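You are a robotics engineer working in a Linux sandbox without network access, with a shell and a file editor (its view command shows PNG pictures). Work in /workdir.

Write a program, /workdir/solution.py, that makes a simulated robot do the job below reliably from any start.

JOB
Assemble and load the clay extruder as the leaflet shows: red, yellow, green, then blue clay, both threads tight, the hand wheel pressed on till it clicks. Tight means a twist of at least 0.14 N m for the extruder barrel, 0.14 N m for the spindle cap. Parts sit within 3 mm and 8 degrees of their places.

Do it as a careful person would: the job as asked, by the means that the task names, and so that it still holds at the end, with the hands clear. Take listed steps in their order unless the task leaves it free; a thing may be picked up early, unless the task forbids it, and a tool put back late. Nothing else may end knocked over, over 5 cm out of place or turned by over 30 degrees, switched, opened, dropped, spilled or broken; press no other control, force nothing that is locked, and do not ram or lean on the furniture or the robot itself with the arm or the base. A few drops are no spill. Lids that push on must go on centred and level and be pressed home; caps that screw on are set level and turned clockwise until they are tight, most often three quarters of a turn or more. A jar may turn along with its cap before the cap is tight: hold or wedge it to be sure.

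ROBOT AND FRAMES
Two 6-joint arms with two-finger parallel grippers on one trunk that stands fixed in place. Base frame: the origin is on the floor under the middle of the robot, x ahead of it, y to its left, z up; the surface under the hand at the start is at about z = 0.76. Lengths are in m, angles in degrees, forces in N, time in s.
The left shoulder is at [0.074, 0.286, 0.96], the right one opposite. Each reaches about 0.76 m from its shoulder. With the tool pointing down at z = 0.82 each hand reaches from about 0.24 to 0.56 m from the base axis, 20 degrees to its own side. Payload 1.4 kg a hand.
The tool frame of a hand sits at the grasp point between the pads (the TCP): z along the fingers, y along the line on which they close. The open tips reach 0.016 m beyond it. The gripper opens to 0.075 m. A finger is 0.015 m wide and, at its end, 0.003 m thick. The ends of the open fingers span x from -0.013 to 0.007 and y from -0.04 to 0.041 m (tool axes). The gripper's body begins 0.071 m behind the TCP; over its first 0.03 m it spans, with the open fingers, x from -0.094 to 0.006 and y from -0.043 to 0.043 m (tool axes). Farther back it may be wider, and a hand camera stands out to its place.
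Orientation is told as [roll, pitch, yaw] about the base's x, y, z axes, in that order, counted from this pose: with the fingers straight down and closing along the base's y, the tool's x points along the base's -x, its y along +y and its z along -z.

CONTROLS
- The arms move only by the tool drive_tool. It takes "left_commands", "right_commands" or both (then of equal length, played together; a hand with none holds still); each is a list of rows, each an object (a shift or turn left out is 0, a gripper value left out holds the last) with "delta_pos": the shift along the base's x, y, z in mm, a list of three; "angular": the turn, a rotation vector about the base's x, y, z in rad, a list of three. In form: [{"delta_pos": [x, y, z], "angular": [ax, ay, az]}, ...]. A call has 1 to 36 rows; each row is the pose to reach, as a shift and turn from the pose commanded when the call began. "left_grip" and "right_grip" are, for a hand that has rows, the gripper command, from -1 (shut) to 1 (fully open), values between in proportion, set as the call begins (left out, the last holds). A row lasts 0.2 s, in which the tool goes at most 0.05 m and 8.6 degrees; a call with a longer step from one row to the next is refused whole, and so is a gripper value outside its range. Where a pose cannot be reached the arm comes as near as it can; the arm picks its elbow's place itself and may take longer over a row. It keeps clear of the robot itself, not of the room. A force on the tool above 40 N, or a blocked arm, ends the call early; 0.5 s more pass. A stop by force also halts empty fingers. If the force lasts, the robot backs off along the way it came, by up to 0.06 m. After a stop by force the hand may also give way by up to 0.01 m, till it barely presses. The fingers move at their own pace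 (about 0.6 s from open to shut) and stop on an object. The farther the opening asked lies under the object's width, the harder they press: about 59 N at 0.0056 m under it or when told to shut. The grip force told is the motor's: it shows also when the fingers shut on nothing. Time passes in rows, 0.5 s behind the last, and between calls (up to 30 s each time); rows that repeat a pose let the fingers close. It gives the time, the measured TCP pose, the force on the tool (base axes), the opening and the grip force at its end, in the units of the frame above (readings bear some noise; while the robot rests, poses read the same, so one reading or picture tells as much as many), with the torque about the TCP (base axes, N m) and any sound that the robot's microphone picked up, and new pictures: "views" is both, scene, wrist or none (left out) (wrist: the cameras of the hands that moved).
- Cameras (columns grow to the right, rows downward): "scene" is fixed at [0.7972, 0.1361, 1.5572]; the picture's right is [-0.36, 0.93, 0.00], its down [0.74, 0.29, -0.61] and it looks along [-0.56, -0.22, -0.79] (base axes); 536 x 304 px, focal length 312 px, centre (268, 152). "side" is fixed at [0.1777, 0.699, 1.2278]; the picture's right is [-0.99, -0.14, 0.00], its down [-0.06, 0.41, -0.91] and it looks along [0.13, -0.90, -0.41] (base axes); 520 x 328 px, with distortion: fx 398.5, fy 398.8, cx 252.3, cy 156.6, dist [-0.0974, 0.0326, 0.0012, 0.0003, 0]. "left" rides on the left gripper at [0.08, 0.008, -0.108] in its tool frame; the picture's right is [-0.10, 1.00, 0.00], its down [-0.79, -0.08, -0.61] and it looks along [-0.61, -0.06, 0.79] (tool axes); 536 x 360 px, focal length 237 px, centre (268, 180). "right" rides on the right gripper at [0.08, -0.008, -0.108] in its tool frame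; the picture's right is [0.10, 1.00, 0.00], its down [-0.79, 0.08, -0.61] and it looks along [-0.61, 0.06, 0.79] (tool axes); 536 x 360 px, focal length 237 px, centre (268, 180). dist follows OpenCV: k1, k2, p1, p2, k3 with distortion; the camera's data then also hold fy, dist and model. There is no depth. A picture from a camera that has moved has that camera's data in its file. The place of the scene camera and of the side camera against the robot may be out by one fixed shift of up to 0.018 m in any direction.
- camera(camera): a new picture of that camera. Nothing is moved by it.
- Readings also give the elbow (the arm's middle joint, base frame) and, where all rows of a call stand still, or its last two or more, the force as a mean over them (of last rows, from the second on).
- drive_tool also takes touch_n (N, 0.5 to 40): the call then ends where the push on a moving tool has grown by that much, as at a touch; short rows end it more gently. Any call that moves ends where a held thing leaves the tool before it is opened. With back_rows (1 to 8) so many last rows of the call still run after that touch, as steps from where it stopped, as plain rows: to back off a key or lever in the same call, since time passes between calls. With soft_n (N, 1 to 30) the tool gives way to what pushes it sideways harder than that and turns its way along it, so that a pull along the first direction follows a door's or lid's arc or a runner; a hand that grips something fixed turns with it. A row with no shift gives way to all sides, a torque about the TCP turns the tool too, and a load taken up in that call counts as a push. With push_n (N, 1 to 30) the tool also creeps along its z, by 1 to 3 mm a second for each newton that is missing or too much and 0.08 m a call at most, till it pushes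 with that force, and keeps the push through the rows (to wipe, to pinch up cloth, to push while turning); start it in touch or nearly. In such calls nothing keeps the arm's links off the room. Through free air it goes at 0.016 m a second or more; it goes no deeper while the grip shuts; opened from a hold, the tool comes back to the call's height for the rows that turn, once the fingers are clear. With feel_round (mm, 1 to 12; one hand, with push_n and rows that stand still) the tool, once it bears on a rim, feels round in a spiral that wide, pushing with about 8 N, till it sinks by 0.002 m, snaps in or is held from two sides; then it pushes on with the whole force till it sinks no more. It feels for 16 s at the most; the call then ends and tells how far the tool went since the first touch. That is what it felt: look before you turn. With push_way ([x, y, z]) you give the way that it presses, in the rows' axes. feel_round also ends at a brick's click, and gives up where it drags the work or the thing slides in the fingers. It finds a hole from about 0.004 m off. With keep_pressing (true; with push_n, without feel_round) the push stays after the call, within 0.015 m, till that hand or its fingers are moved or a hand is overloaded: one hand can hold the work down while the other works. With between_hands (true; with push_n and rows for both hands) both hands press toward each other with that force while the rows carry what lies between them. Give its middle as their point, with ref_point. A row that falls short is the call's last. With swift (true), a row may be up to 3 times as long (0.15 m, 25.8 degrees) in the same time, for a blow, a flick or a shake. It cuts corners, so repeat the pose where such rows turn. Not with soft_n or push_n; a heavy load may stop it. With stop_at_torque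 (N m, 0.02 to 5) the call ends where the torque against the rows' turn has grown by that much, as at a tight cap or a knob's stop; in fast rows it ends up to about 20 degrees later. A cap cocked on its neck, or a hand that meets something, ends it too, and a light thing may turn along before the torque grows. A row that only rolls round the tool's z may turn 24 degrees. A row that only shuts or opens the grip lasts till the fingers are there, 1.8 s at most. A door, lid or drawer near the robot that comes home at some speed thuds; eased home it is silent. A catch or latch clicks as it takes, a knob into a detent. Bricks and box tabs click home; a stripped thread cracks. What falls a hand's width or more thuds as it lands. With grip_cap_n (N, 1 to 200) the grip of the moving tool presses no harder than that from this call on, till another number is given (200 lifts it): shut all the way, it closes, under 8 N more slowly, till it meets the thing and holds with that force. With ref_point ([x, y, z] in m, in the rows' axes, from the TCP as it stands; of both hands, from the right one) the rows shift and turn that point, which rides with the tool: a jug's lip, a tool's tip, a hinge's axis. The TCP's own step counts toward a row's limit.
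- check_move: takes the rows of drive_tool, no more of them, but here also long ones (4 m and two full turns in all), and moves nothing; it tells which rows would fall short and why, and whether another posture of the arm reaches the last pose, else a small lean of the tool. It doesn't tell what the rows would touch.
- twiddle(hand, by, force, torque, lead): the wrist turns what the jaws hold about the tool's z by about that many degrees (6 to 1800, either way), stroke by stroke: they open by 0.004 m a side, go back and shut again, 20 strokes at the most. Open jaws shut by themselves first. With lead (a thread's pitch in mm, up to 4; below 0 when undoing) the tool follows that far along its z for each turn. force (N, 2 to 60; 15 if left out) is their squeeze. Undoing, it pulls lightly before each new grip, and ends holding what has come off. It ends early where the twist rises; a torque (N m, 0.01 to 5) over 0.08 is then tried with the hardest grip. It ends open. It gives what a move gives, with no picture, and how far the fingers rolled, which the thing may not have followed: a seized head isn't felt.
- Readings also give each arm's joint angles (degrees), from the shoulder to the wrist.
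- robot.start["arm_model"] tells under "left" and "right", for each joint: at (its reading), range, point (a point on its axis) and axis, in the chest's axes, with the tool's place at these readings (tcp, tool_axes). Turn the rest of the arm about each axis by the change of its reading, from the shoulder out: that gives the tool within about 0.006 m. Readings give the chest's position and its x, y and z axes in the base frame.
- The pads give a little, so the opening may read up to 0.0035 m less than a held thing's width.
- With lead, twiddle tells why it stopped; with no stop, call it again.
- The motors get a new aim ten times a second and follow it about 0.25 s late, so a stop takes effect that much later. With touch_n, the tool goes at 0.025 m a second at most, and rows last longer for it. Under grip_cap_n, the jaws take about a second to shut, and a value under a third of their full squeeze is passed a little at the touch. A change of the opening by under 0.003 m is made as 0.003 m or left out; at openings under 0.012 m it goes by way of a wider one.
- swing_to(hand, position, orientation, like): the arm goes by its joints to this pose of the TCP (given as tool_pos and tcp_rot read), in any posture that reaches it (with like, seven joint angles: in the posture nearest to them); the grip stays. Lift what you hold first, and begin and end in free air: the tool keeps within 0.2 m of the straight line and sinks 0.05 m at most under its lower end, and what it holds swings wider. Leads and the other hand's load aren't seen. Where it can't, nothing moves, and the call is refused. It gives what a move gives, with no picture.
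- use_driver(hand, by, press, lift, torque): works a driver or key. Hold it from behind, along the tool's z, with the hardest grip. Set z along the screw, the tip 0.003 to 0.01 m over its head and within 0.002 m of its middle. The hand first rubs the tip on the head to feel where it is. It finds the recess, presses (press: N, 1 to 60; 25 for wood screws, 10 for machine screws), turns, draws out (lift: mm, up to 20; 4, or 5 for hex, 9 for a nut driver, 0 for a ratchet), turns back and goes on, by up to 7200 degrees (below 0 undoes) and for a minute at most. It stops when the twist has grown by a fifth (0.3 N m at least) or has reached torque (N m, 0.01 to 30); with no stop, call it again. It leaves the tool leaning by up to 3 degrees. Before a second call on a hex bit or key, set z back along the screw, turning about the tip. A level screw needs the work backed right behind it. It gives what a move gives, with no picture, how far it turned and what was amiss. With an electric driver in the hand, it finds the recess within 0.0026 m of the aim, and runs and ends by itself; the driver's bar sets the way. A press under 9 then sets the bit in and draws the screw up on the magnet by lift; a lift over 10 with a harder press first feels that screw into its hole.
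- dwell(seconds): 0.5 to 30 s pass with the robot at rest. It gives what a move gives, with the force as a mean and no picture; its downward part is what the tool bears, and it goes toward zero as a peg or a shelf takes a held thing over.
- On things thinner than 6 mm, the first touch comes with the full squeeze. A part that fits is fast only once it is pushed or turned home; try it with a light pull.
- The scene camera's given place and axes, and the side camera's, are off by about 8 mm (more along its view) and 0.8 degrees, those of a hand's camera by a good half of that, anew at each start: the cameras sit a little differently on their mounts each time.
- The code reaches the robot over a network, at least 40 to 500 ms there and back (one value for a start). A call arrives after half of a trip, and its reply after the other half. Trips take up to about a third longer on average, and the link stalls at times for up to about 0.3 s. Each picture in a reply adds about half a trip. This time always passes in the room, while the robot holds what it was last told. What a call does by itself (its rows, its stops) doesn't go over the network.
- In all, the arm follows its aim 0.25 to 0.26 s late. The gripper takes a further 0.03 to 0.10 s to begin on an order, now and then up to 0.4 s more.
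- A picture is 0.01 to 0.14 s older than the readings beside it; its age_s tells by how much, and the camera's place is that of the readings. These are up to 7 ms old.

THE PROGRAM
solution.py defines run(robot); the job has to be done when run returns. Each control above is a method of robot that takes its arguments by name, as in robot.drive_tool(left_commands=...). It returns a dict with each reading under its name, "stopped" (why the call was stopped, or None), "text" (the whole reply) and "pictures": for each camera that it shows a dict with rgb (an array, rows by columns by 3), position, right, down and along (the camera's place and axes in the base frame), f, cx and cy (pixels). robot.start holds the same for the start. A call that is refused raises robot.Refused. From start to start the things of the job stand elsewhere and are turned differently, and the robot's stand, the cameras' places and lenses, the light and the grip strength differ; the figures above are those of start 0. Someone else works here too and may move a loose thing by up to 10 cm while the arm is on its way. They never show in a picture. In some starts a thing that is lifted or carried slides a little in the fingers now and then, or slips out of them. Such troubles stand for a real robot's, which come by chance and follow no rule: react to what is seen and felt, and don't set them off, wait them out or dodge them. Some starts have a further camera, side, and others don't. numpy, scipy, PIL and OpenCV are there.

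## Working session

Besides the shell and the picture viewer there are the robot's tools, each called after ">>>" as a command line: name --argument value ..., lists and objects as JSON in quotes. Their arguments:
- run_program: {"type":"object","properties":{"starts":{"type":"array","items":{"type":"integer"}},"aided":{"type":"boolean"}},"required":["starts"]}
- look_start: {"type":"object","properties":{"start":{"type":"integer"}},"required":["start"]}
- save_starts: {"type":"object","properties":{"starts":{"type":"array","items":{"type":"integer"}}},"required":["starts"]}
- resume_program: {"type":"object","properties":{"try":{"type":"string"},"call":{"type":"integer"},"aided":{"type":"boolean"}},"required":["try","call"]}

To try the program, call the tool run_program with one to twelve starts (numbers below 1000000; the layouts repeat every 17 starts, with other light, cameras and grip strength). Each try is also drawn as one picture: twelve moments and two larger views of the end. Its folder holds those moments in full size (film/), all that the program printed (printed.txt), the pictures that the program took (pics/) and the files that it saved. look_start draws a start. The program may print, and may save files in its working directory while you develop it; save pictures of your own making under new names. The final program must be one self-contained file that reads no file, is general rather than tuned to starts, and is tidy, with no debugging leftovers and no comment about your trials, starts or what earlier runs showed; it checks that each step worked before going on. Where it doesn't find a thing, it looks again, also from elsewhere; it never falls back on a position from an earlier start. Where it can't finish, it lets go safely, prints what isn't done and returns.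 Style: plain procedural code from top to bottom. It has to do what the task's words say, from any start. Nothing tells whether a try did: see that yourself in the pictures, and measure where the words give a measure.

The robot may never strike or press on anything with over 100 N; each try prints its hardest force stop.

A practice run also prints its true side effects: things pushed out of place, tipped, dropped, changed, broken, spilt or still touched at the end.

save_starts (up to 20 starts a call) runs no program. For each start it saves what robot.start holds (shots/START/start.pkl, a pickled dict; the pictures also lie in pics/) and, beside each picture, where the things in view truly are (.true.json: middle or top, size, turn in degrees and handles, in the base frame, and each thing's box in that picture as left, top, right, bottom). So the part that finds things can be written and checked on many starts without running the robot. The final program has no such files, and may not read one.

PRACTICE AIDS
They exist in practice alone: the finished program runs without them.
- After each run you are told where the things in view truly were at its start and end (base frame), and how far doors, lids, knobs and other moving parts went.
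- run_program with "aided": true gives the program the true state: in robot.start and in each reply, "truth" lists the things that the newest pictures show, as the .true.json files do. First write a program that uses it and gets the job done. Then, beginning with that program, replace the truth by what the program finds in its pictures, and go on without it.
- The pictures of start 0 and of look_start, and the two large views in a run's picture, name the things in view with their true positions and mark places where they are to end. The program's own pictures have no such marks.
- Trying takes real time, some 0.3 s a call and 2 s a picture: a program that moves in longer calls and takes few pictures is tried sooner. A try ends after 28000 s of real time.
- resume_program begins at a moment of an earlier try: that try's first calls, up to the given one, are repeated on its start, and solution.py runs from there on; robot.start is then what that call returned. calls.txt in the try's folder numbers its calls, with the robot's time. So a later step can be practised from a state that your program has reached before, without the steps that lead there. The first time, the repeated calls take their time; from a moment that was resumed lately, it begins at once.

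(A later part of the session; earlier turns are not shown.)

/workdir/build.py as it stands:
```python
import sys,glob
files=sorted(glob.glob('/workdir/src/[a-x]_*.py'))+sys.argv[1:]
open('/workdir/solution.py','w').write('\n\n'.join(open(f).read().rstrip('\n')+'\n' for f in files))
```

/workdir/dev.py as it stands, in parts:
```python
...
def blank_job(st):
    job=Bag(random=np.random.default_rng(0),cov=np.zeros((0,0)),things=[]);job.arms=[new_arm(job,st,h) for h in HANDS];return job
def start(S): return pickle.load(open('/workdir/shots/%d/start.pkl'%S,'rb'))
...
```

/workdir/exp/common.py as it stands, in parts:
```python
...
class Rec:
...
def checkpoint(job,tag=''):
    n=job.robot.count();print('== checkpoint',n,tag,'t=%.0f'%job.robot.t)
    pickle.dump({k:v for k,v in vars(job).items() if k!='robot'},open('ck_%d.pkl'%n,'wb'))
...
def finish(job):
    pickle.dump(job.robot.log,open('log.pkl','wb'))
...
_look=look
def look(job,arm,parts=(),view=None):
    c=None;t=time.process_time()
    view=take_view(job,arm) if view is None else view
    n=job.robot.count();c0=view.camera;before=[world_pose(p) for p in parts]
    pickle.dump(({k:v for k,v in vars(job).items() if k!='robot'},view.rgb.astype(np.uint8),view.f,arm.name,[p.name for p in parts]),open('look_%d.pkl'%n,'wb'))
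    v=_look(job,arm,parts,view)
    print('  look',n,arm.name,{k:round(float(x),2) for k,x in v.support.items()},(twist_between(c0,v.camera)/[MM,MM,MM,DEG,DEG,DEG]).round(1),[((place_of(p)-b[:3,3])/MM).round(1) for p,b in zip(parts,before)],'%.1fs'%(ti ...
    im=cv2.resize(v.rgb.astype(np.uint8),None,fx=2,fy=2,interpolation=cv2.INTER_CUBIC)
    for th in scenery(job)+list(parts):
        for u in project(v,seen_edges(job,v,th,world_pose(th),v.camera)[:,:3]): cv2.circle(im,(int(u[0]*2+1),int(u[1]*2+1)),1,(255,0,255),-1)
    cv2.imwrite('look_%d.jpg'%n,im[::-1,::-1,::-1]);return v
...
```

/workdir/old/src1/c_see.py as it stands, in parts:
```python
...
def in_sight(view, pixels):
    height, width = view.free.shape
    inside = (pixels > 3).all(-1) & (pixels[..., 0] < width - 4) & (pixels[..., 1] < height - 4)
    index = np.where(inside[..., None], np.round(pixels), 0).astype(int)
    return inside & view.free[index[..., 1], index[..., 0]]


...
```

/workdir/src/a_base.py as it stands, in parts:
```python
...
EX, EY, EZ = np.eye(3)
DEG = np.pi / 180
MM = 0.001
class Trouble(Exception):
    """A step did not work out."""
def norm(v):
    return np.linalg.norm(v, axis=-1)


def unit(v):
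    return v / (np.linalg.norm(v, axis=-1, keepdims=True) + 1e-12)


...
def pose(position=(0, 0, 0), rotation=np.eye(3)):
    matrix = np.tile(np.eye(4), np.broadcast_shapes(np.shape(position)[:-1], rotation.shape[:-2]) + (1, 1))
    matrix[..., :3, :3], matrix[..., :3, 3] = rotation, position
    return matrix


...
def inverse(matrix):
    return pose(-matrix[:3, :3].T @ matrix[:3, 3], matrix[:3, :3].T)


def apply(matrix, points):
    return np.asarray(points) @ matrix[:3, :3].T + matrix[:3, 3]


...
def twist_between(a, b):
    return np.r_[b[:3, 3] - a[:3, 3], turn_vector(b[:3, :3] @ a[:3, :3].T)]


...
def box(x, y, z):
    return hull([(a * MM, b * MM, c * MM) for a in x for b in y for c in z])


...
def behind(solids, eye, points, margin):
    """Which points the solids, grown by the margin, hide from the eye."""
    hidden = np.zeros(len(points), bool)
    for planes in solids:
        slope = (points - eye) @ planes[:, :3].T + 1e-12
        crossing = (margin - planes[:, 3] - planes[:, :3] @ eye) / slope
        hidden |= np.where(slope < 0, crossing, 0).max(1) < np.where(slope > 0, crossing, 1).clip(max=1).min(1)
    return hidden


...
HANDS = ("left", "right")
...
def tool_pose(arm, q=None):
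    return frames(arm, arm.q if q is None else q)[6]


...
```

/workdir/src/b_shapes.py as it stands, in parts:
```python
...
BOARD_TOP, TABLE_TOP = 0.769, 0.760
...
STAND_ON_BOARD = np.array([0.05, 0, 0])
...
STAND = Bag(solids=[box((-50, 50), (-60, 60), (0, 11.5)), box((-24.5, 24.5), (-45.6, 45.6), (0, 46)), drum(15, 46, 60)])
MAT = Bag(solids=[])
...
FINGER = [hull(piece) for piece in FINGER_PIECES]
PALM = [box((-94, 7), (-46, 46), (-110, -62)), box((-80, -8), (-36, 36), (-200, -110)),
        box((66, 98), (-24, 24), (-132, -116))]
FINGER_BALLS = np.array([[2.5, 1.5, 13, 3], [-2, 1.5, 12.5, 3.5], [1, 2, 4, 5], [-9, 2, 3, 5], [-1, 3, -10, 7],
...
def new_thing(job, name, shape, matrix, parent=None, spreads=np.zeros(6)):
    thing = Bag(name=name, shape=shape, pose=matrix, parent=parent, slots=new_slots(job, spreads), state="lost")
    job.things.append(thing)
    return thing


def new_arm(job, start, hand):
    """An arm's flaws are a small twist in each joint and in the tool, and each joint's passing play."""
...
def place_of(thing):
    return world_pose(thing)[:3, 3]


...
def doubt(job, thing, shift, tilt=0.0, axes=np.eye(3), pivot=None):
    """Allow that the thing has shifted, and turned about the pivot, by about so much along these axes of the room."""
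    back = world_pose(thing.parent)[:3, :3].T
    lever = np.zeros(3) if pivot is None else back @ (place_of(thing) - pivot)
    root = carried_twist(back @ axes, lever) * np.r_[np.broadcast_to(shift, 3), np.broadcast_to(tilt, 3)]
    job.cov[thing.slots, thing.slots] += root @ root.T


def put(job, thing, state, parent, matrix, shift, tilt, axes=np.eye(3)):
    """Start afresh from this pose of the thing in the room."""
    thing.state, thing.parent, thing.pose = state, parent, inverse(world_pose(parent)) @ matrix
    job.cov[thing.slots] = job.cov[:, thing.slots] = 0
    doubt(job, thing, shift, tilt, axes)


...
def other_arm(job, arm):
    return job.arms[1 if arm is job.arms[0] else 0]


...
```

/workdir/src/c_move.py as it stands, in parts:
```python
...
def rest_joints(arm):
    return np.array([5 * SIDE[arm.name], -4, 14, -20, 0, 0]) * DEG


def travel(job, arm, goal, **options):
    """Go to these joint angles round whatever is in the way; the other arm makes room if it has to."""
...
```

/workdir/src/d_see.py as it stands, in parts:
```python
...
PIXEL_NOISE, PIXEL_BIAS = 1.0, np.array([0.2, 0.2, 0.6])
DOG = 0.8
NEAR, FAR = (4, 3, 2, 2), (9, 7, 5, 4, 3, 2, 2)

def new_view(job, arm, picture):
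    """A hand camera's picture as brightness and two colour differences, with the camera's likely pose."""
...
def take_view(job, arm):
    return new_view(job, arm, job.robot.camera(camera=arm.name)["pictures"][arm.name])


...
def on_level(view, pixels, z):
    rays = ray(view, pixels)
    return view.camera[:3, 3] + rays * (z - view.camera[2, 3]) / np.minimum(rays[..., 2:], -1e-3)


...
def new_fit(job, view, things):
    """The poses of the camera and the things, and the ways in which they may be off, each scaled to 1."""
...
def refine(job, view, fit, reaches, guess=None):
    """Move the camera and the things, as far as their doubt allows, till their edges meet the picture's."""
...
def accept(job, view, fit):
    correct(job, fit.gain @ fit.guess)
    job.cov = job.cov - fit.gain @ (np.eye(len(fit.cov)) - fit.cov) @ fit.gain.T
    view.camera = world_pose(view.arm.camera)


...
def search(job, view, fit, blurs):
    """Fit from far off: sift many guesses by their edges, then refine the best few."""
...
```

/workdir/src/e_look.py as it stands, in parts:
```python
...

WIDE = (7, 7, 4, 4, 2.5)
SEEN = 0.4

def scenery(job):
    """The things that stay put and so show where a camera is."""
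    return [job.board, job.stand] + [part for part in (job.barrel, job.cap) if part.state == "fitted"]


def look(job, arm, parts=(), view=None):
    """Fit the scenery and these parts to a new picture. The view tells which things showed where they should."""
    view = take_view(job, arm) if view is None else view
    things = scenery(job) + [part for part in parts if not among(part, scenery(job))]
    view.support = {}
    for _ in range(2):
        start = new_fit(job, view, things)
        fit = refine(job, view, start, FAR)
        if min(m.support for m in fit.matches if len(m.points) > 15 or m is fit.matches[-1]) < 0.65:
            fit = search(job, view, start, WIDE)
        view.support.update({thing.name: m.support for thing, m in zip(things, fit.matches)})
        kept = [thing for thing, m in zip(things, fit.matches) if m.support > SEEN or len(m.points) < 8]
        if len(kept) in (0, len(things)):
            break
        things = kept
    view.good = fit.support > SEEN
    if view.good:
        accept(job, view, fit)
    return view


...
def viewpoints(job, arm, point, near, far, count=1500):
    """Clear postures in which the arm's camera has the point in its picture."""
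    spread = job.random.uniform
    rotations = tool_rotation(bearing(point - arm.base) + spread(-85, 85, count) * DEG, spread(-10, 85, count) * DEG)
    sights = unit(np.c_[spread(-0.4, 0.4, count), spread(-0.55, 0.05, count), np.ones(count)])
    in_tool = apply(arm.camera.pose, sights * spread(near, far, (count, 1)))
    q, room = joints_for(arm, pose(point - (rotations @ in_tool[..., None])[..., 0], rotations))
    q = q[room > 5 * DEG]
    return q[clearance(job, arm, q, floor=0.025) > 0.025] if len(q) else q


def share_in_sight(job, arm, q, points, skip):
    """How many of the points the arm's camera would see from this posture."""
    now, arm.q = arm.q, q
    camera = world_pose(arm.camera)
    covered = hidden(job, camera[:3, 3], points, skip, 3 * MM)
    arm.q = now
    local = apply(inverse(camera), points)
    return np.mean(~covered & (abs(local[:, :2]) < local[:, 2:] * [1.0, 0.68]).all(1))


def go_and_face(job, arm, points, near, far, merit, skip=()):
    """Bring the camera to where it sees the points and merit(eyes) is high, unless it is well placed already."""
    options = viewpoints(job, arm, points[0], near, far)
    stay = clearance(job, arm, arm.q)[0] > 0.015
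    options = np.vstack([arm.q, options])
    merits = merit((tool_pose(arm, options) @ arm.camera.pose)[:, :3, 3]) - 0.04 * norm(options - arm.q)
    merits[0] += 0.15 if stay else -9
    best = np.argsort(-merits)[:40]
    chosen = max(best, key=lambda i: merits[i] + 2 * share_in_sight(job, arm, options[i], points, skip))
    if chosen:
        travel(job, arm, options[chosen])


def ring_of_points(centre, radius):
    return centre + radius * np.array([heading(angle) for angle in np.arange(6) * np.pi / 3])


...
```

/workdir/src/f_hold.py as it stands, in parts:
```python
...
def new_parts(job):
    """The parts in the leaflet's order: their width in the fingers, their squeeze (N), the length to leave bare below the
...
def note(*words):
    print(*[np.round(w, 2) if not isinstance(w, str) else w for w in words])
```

```bash
cd /workdir; python - <<'E'
s=open('src/d_see.py').read()
s=s.replace("DOG = 0.8\n","").replace("DOG *","0.8 *")
open('src/d_see.py','w').write(s)
s=open('src/e_look.py').read()
s=s.replace("WIDE = (7, 7, 4, 4, 2.5)\nSEEN = 0.4","WIDE = (5, 5, 4, 3, 2.5)\nSEEN, SURE = 0.45, 0.68")
s=s.replace('''def look(job, arm, parts=(), view=None):''','''def look(job, arm, parts=(), view=None, least=SEEN):''')
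s=s.replace("if m.support > SEEN or len(m.points) < 8]","if m.support > least or len(m.points) < 8]").replace("view.good = fit.support > SEEN","view.good = fit.support > least")
s=s.replace("spread(-10, 85, count)","spread(-35, 85, count)")
s=s.replace('''def share_in_sight(job, arm, q, points, skip):
    """How many of the points the arm's camera would see from this posture."""''','''def in_sight(job, arm, q, points, skip=()):
    """Which of the points the arm's camera would see from this posture."""''')
s=s.replace("return np.mean(~covered & (abs(local[:, :2]) < local[:, 2:] * [1.0, 0.68]).all(1))","return ~covered & (abs(local[:, :2]) < local[:, 2:] * [1.0, 0.68]).all(1)")
s=s.replace("2 * share_in_sight(job, arm, options[i], points, skip))","2 * in_sight(job, arm, options[i], points, skip).mean())")
open('src/e_look.py','w').write(s)
E
cat > src/e_survey.py <<'E'
# ---------------------------------------------------------------- surveying the bench

def teal_spots(view):
    """The places on the board of the two largest teal patches in the picture."""
    red, green, blue = view.rgb.transpose(2, 0, 1)
    teal = np.clip((np.minimum(green, blue) - red) / (green + 30), 0, 1) * view.free
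    patches = cv2.GaussianBlur(teal, (0, 0), 12) - cv2.GaussianBlur(teal, (0, 0), 30)
    peaks = np.argwhere(patches == cv2.dilate(patches, np.ones((41, 41))))
    spots = on_level(view, peaks[np.argsort(-patches[tuple(peaks.T)]), ::-1], BOARD_TOP + 0.025) - EZ * 0.025
    return spots[norm(spots[:, :2] - [0.45, 0]) < 0.33][:2]


def floor_points(job, step):
    """Points on the board, and on the bench round it, where parts may lie."""
    x, y = np.meshgrid(np.arange(-0.21, 0.18, step), np.arange(-0.45, 0.45, step))
    return apply(job.board.pose, np.c_[x.ravel(), y.ravel(), 0 * x.ravel()])


def overlook(job, arm, points, wanted):
    """Take a high view of the stand and of as many wanted points as can be. Tells how well each point showed."""
    targets = points[job.random.choice(len(points), 12, p=wanted / wanted.sum())]
    options = np.vstack([viewpoints(job, arm, target, 0.24, 0.42, 150) for target in targets])
    tools = tool_pose(arm, options)
    options = options[(tools[:, 2, 3] > BOARD_TOP + 0.15) & ((tools @ arm.camera.pose)[:, 2, 3] > BOARD_TOP + 0.23)]
    stand = ring_of_points(place_of(job.stand) + EZ * 0.03, 0.06)
    choices = []
    for q in job.random.permutation(options)[:100]:
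        rays = (tool_pose(arm, q) @ arm.camera.pose)[:3, 3] - points
        seen = in_sight(job, arm, q, np.vstack([stand, points]), [job.stand])
        sharpness = seen[6:] * np.minimum(0.32 / norm(rays), 1) ** 2 * unit(rays)[:, 2]
        choices.append((sharpness @ wanted * (0.4 + seen[:6].mean()) / (1 + 0.1 * norm(q - arm.q)), q, sharpness))
    if not choices:
        raise Trouble("the %s hand finds no place to look from" % arm.name)
    _, q, sharpness = max(choices, key=lambda choice: choice[0])
    travel(job, arm, q, **({} if arm.held else dict(opening=0.004, grip_cap_n=200)))
    return sharpness


def find_board(job):
    """Find the stand by its colour, then the board and the stand by their edges."""
    for attempt in range(10):
        arm = job.arms[attempt % 2]
        points = floor_points(job, 0.04)
        overlook(job, arm, points, np.exp(-norm(points - place_of(job.stand)) / 0.1))
        view = take_view(job, arm)
        for spot in teal_spots(view)[::-1]:
            put(job, job.board, "loose", None, pose(spot - STAND_ON_BOARD), [0.025, 0.025, 0], [0, 0, 3 * DEG])
            put(job, job.stand, "loose", job.board, pose(spot), np.array([1, 1, 0]) * (2 + attempt ** 2) * MM, [0, 0, DEG + attempt * DEG])
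            fit = search(job, view, new_fit(job, view, scenery(job)), WIDE)
            note("board", arm.name, spot, [m.support for m in fit.matches])
            if min(match.support for match in fit.matches) > SURE:
                return accept(job, view, fit)
    raise Trouble("the board and the stand are nowhere to be seen")


def survey(job):
    """Pictures from both hands that show each place on the bench from several sides."""
    points = floor_points(job, 0.03)
    wanted, views = np.ones(len(points)), []
    for arm in job.arms:
        travel(job, other_arm(job, arm), rest_joints(other_arm(job, arm)))
        for _ in range(5):
            sharpness = overlook(job, arm, points, wanted)
            view = look(job, arm, least=SURE)
            if view.good:
                view.on_board = inverse(job.board.pose) @ view.camera
                wanted *= 1 - 0.7 * sharpness
                views.append(view)
    return views


def new_job(robot):
    """Begin with what the fingers in each hand's picture tell of its camera, and a guess at the board."""
    job = Bag(robot=robot, random=np.random.default_rng(0), cov=np.zeros((0, 0)), things=[])
    job.arms = [new_arm(job, robot.start, hand) for hand in HANDS]
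    job.board = new_thing(job, "mat", MAT, pose((0.42, 0, BOARD_TOP)))
    job.stand = new_thing(job, "stand", STAND, pose(STAND_ON_BOARD), job.board)
    new_parts(job)
    for arm in job.arms:
        view = new_view(job, arm, robot.start["pictures"][arm.name])
        accept(job, view, search(job, view, new_fit(job, view, [arm]), (4, 3, 2)))
    return job
E
python - <<'E'
s=open('/workdir/exp/common.py').read()
s=s.replace("def look(job,arm,parts=(),view=None):","def look(job,arm,parts=(),view=None,least=SEEN):").replace("_look(job,arm,parts,view)","_look(job,arm,parts,view,least)")
open('/workdir/exp/common.py','w').write(s)
E
cat > exp/e20.py <<'E'
def run(robot):
    job=new_job(Rec(robot))
    try:
        find_board(job);print(job.board.pose[:3,3],job.robot.t)
        views=survey(job);print(len(views),job.board.pose[:3,3],job.robot.t,time.process_time())
        for v in views: v.rgb=v.rgb.astype(np.uint8);v.image=None
        job.views=views;checkpoint(job,'survey')
    except Exception: traceback.print_exc(file=__import__('sys').stdout)
    finish(job)
E
python build.py exp/common.py exp/e20.py
```

```text
(no output)
```

>>> run_program --starts '[4,9]' --aided true

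```text
start 4: the program ran to its end; ended at 51 s after 24 calls; force stops 0; side effects: none; picture: runs/030_start4/film.png
truly, at the start (base frame, m): brass die middle [0.466, 0.02, 0.774], turned -117.0 degrees; clay pellet middle [0.358, 0.066, 0.77], turned 89.0 degrees; clay pellet middle [0.461, -0.252, 0.778], turned -126.0 degrees; clay pellet middle [0.46, -0.027, 0.778], turned -35.0 degrees; clay pellet middle [0.477, -0.137, 0.778], turned -132.0 degrees; piston middle [0.617, 0.217, 0.776], turned -74.0 degrees; extruder barrel middle [0.471, 0.119, 0.788], turned -65.0 degrees; spindle cap middle [0.383, -0.072, 0.779], turned 161.0 degrees; hand wheel middle [0.388, -0.256, 0.782], turned 115.0 degrees; extruder board middle [0.52, -0.04, 0.764], turned -90.0 degrees; extruder stand middle [0.57, -0.04, 0.799], turned -90.0 degrees
truly, at the end (base frame, m): brass die middle [0.466, 0.02, 0.774], turned -117.0 degrees; clay pellet middle [0.358, 0.066, 0.77], turned 89.0 degrees; clay pellet middle [0.461, -0.252, 0.778], turned -126.0 degrees; clay pellet middle [0.46, -0.027, 0.778], turned -35.0 degrees; clay pellet middle [0.477, -0.137, 0.778], turned -132.0 degrees; piston middle [0.617, 0.217, 0.776], turned -74.0 degrees; extruder barrel middle [0.471, 0.119, 0.788], turned -65.0 degrees; spindle cap middle [0.383, -0.072, 0.779], turned 161.0 degrees; hand wheel middle [0.388, -0.256, 0.782], turned 115.0 degrees; extruder board middle [0.52, -0.04, 0.764], turned -90.0 degrees; extruder stand middle [0.57, -0.04, 0.799], turned -90.0 degrees; extruder leaflet middle [0.799, -0.039, 0.893], turned -88.0 degrees
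board left [ 0.56 -0.07  0.77] [0.89 0.85]
[ 0.5028 -0.0528  0.769 ] 5.2
  look 5 left {'mat': 0.96, 'stand': 0.92} [-5.2  4.4  0.8  0.  -0.3 -2.3] [] 0.1s
  look 7 left {'mat': 0.96, 'stand': 0.86} [ 1.3  5.  -1.7  0.2  0.1 -1.2] [] 0.1s
  look 9 left {'mat': 0.91, 'stand': 0.9} [-2.1  1.6  0.5  0.9 -0.2 -0.5] [] 0.1s
  look 11 left {'mat': 0.96, 'stand': 0.85} [ 1.5 -1.8  1.7 -0.1 -0.1 -0.3] [] 0.1s
  look 13 left {'mat': 0.91, 'stand': 0.91} [ 0.9  1.2  0.   0.4  0.2 -0.4] [] 0.1s
  look 16 right {'mat': 0.92, 'stand': 0.91} [-1.8  3.6  2.4 -1.5  1.7 -5.8] [] 0.9s
  look 18 right {'mat': 0.96, 'stand': 0.9} [-2.4  1.8 -0.   0.2  0.3 -0.1] [] 0.1s
  look 20 right {'mat': 0.95, 'stand': 0.86} [ 0.1 -0.9  0.9  0.2  0.1 -0.2] [] 0.1s
  look 22 right {'mat': 0.94, 'stand': 0.9} [ 0.3  0.2  1.1 -0.   0.1  0.1] [] 0.1s
  look 24 right {'mat': 0.79, 'stand': 0.69} [-0.7 -0.9 -4.8  0.1  0.5  0.1] [] 0.1s
10 [ 0.5064 -0.0448  0.769 ] 50.8 5.844355801
== checkpoint 24 survey t=51

start 9: the program ran to its end; ended at 68 s after 26 calls; force stops 0; side effects: none; picture: runs/030_start9/film.png
truly, at the start (base frame, m): brass die middle [0.258, 0.096, 0.765], turned 103.0 degrees; clay pellet middle [0.315, 0.082, 0.778], turned 132.0 degrees; clay pellet middle [0.431, -0.212, 0.778], turned 166.0 degrees; clay pellet middle [0.4, -0.167, 0.778], turned 119.0 degrees; clay pellet middle [0.429, -0.107, 0.778], turned 50.0 degrees; piston middle [0.438, 0.338, 0.776], turned -11.0 degrees; extruder barrel middle [0.305, 0.333, 0.786], turned -22.0 degrees; spindle cap middle [0.28, -0.113, 0.78], turned -160.0 degrees; hand wheel middle [0.535, -0.215, 0.782], turned 142.0 degrees; extruder board middle [0.42, 0.06, 0.764], turned -90.0 degrees; extruder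 stand middle [0.47, 0.06, 0.799], turned -90.0 degrees; extruder leaflet middle [0.697, 0.004, 0.893], turned -94.0 degrees
truly, at the end (base frame, m): brass die middle [0.258, 0.096, 0.765], turned 103.0 degrees; clay pellet middle [0.315, 0.082, 0.778], turned 132.0 degrees; clay pellet middle [0.431, -0.212, 0.778], turned 166.0 degrees; clay pellet middle [0.4, -0.167, 0.778], turned 119.0 degrees; clay pellet middle [0.429, -0.107, 0.778], turned 50.0 degrees; piston middle [0.438, 0.338, 0.776], turned -11.0 degrees; extruder barrel middle [0.305, 0.333, 0.786], turned -22.0 degrees; spindle cap middle [0.28, -0.113, 0.78], turned -160.0 degrees; hand wheel middle [0.535, -0.215, 0.782], turned 142.0 degrees; extruder board middle [0.42, 0.06, 0.764], turned -90.0 degrees; extruder stand middle [0.47, 0.06, 0.799], turned -90.0 degrees
board left [0.48 0.07 0.77] [0. 0.]
board left [ 0.47 -0.    0.77] [0. 0.]
board right [ 0.47 -0.02  0.77] [0.9  0.85]
[0.4462 0.0356 0.769 ] 10.3
  look 7 left {'mat': 0.0, 'stand': 0.0} [0. 0. 0. 0. 0. 0.] [] 0.8s
  look 9 left {'mat': 0.0, 'stand': 0.0} [0. 0. 0. 0. 0. 0.] [] 0.8s
  look 11 left {'mat': 0.0, 'stand': 0.0} [0. 0. 0. 0. 0. 0.] [] 0.8s
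  look 13 left {'mat': 0.0, 'stand': 0.0} [0. 0. 0. 0. 0. 0.] [] 0.8s
  look 15 left {'mat': 0.0, 'stand': 0.0} [0. 0. 0. 0. 0. 0.] [] 0.8s
  look 18 right {'mat': 0.91, 'stand': 0.95} [ 0.2  0.4  0.3  0.6 -0.2 -0.1] [] 0.1s
  look 20 right {'mat': 0.9, 'stand': 0.93} [ 1.3 -0.3 -0.5 -0.1 -0.2  0.3] [] 0.1s
  look 22 right {'mat': 0.94, 'stand': 0.92} [ 1.  -0.9 -0.6  0.5 -0.4  0.5] [] 0.1s
  look 24 right {'mat': 0.95, 'stand': 0.96} [ 0.1  1.1  0.5  0.2 -0.   0. ] [] 0.1s
  look 26 right {'mat': 0.85, 'stand': 0.95} [ 0.2  1.5 -0.8 -0.3  0.1  0.4] [] 0.1s
5 [0.4466 0.0394 0.769 ] 67.8 10.572030452
== checkpoint 26 survey t=68
```

```bash
cd /workdir; ls runs | tail -3; cat runs/03[01]*/printed.txt | cut -c1-200
```

```text
029_start10
030_start4
030_start9
board left [ 0.56 -0.07  0.77] [0.89 0.85]
[ 0.5028 -0.0528  0.769 ] 5.2
  look 5 left {'mat': 0.96, 'stand': 0.92} [-5.2  4.4  0.8  0.  -0.3 -2.3] [] 0.1s
  look 7 left {'mat': 0.96, 'stand': 0.86} [ 1.3  5.  -1.7  0.2  0.1 -1.2] [] 0.1s
  look 9 left {'mat': 0.91, 'stand': 0.9} [-2.1  1.6  0.5  0.9 -0.2 -0.5] [] 0.1s
  look 11 left {'mat': 0.96, 'stand': 0.85} [ 1.5 -1.8  1.7 -0.1 -0.1 -0.3] [] 0.1s
  look 13 left {'mat': 0.91, 'stand': 0.91} [ 0.9  1.2  0.   0.4  0.2 -0.4] [] 0.1s
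  look 16 right {'mat': 0.92, 'stand': 0.91} [-1.8  3.6  2.4 -1.5  1.7 -5.8] [] 0.9s
  look 18 right {'mat': 0.96, 'stand': 0.9} [-2.4  1.8 -0.   0.2  0.3 -0.1] [] 0.1s
  look 20 right {'mat': 0.95, 'stand': 0.86} [ 0.1 -0.9  0.9  0.2  0.1 -0.2] [] 0.1s
  look 22 right {'mat': 0.94, 'stand': 0.9} [ 0.3  0.2  1.1 -0.   0.1  0.1] [] 0.1s
  look 24 right {'mat': 0.79, 'stand': 0.69} [-0.7 -0.9 -4.8  0.1  0.5  0.1] [] 0.1s
10 [ 0.5064 -0.0448  0.769 ] 50.8 5.844355801
== checkpoint 24 survey t=51
board left [0.48 0.07 0.77] [0. 0.]
board left [ 0.47 -0.    0.77] [0. 0.]
board right [ 0.47 -0.02  0.77] [0.9  0.85]
[0.4462 0.0356 0.769 ] 10.3
  look 7 left {'mat': 0.0, 'stand': 0.0} [0. 0. 0. 0. 0. 0.] [] 0.8s
  look 9 left {'mat': 0.0, 'stand': 0.0} [0. 0. 0. 0. 0. 0.] [] 0.8s
  look 11 left {'mat': 0.0, 'stand': 0.0} [0. 0. 0. 0. 0. 0.] [] 0.8s
  look 13 left {'mat': 0.0, 'stand': 0.0} [0. 0. 0. 0. 0. 0.] [] 0.8s
  look 15 left {'mat': 0.0, 'stand': 0.0} [0. 0. 0. 0. 0. 0.] [] 0.8s
  look 18 right {'mat': 0.91, 'stand': 0.95} [ 0.2  0.4  0.3  0.6 -0.2 -0.1] [] 0.1s
  look 20 right {'mat': 0.9, 'stand': 0.93} [ 1.3 -0.3 -0.5 -0.1 -0.2  0.3] [] 0.1s
  look 22 right {'mat': 0.94, 'stand': 0.92} [ 1.  -0.9 -0.6  0.5 -0.4  0.5] [] 0.1s
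  look 24 right {'mat': 0.95, 'stand': 0.96} [ 0.1  1.1  0.5  0.2 -0.   0. ] [] 0.1s
  look 26 right {'mat': 0.85, 'stand': 0.95} [ 0.2  1.5 -0.8 -0.3  0.1  0.4] [] 0.1s
5 [0.4466 0.0394 0.769 ] 67.8 10.572030452
== checkpoint 26 survey t=68
```

```bash
cd /workdir; python - <<'E'
s=open('src/a_base.py').read()
s=s.replace('''    for planes in solids:
        slope = (points - eye) @ planes[:, :3].T + 1e-12
        crossing = (margin - planes[:, 3] - planes[:, :3] @ eye) / slope
''','''    for planes in solids:
        slope = (points - eye) @ planes[:, :3].T + 1e-12
        crossing = (margin - planes[:, 3] - planes[:, :3] @ eye) / slope
''')
open('src/a_base.py','w').write(s)
s=open('src/b_shapes.py').read()
s=s.replace('''PALM = [box((-94, 7), (-46, 46), (-110, -62)), box((-80, -8), (-36, 36), (-200, -110)),
        box((66, 98), (-24, 24), (-132, -116))]''','''PALM = [box((-94, 7), (-46, 46), (-110, -62)), box((-80, -8), (-36, 36), (-200, -110))]''')
open('src/b_shapes.py','w').write(s)
s=open('src/e_survey.py').read()
s=s.replace('''                return accept(job, view, fit)
''','''                doubt(job, job.board, [0.2, 0.2, 0])
                start = new_fit(job, view, scenery(job))
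                twists = [twist_between(a, b) for a, b in zip(start.start, [fit.camera] + fit.poses)]
                return accept(job, view, refine(job, view, start, NEAR, np.linalg.solve(start.root, np.concatenate(twists))))
''').replace("teal_spots(view)[::-1]","teal_spots(view)")
open('src/e_survey.py','w').write(s)
E
python - <<'E'
from dev import *
for S in range(17):
    st=start(S);job=blank_job(st);o=[]
    for arm in job.arms:
        v=new_view(job,arm,st['pictures'][arm.name]);accept(job,v,search(job,v,new_fit(job,v,[arm]),(4,3,2)));o+=[(arm.mount[:3,3]/MM).round(),(twist_between(arm.mount,arm.camera.pose)/[MM,MM,MM,DEG,DEG,DEG]).round(1)]
    print(S,*o)
E
python build.py exp/common.py exp/e20.py
```

```text
0 [  80.    8. -108.] [ 3.5  6.4 -2.4 -0.5 -0.4  0.1] [  80.   -7. -108.] [-1.5  3.5  4.  -0.2 -0.1 -0. ]
1 [  80.    8. -108.] [-8.3 -0.5  7.6  0.2 -0.  -0.2] [  79.   -8. -108.] [ 3.8 -1.1  0.6 -0.  -0.1 -0.1]
2 [  80.    8. -108.] [ 2.1  2.   0.3  0.2  0.  -0.1] [  80.   -9. -108.] [ 1.  -0.8 -0.6 -0.2 -0.1  0.2]
3 [  80.    7. -108.] [-5.6  0.9 -1.2 -0.3 -0.2  0.2] [  81.   -8. -109.] [-0.5  0.7 -4.2 -0.3 -0.2  0.1]
4 [  80.    8. -108.] [ 1.7 -0.4 -1.4  0.3 -0.1 -0.2] [  80.   -7. -108.] [ 3.8 -2.8 -1.1 -0.2  0.2  0.1]
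5 [  80.    8. -108.] [-4.1  0.2 10.4 -0.1 -0.1  0.1] [  79.   -7. -108.] [ 5.5  0.8 -4.6  0.2 -0.1 -0.2]
6 [  80.    8. -108.] [ 4.7 -2.5  0.2  0.8  0.  -0.3] [  80.   -9. -108.] [ 6.4  0.5 -6.5 -0.2 -0.1  0.1]
7 [  80.    8. -108.] [-7.6  0.9  8.5 -0.1 -0.1 -0.1] [  79.   -7. -108.] [ 0.5 -1.3 -1.1  0.3 -0.3 -0.2]
8 [  80.    8. -108.] [ 5.7 -0.4 -0.4 -0.2  0.  -0.1] [  79.   -8. -108.] [-9.5  2.3  5.4 -0.1 -0.   0. ]
9 [  81.    8. -108.] [-0.5 -3.4 -9.5  0.2 -0.1  0. ] [  80.   -7. -108.] [-5.9 -1.   2.   0.4  0.1 -0.1]
10 [  80.    8. -108.] [ 2.5 -0.4 -0.8  0.   0.1 -0.1] [  79.   -8. -108.] [-0.5  7.   2.2 -0.3 -0.2  0.1]
11 [  80.    8. -108.] [ 0.  -1.   5.6 -0.  -0.  -0. ] [  81.   -7. -108.] [ 1.   0.1 -3.4 -0.3 -0.2 -0. ]
12 [  80.    8. -108.] [ 1.  -1.  -3.6  0.1 -0.3 -0.1] [  79.   -7. -108.] [-3.6  2.1 -1.1 -0.6 -0.4  0.4]
13 [  80.    8. -108.] [-1.   3.8 -0.3  0.1 -0.1 -0.2] [  80.   -8. -108.] [ 0.2 -3.1  2.2  0.1  0.2 -0.1]
14 [  80.    8. -108.] [ 2.8  2.2 -2.5  0.2 -0.1 -0. ] [  79.   -7. -108.] [-4.1  0.3  6.5  0.1  0.  -0.1]
15 [  80.    8. -108.] [-0.6 -0.7  2.5  0.4 -0.  -0.3] [  80.   -8. -109.] [-5.8 -6.  -0.3 -0.2 -0.   0.3]
16 [  80.    8. -108.] [ 0.9  2.2 -2.2  0.4 -0.2 -0.2] [  79.   -9. -108.] [ 3.7 -0.5 -0.5  0.3 -0.1 -0.1]
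```

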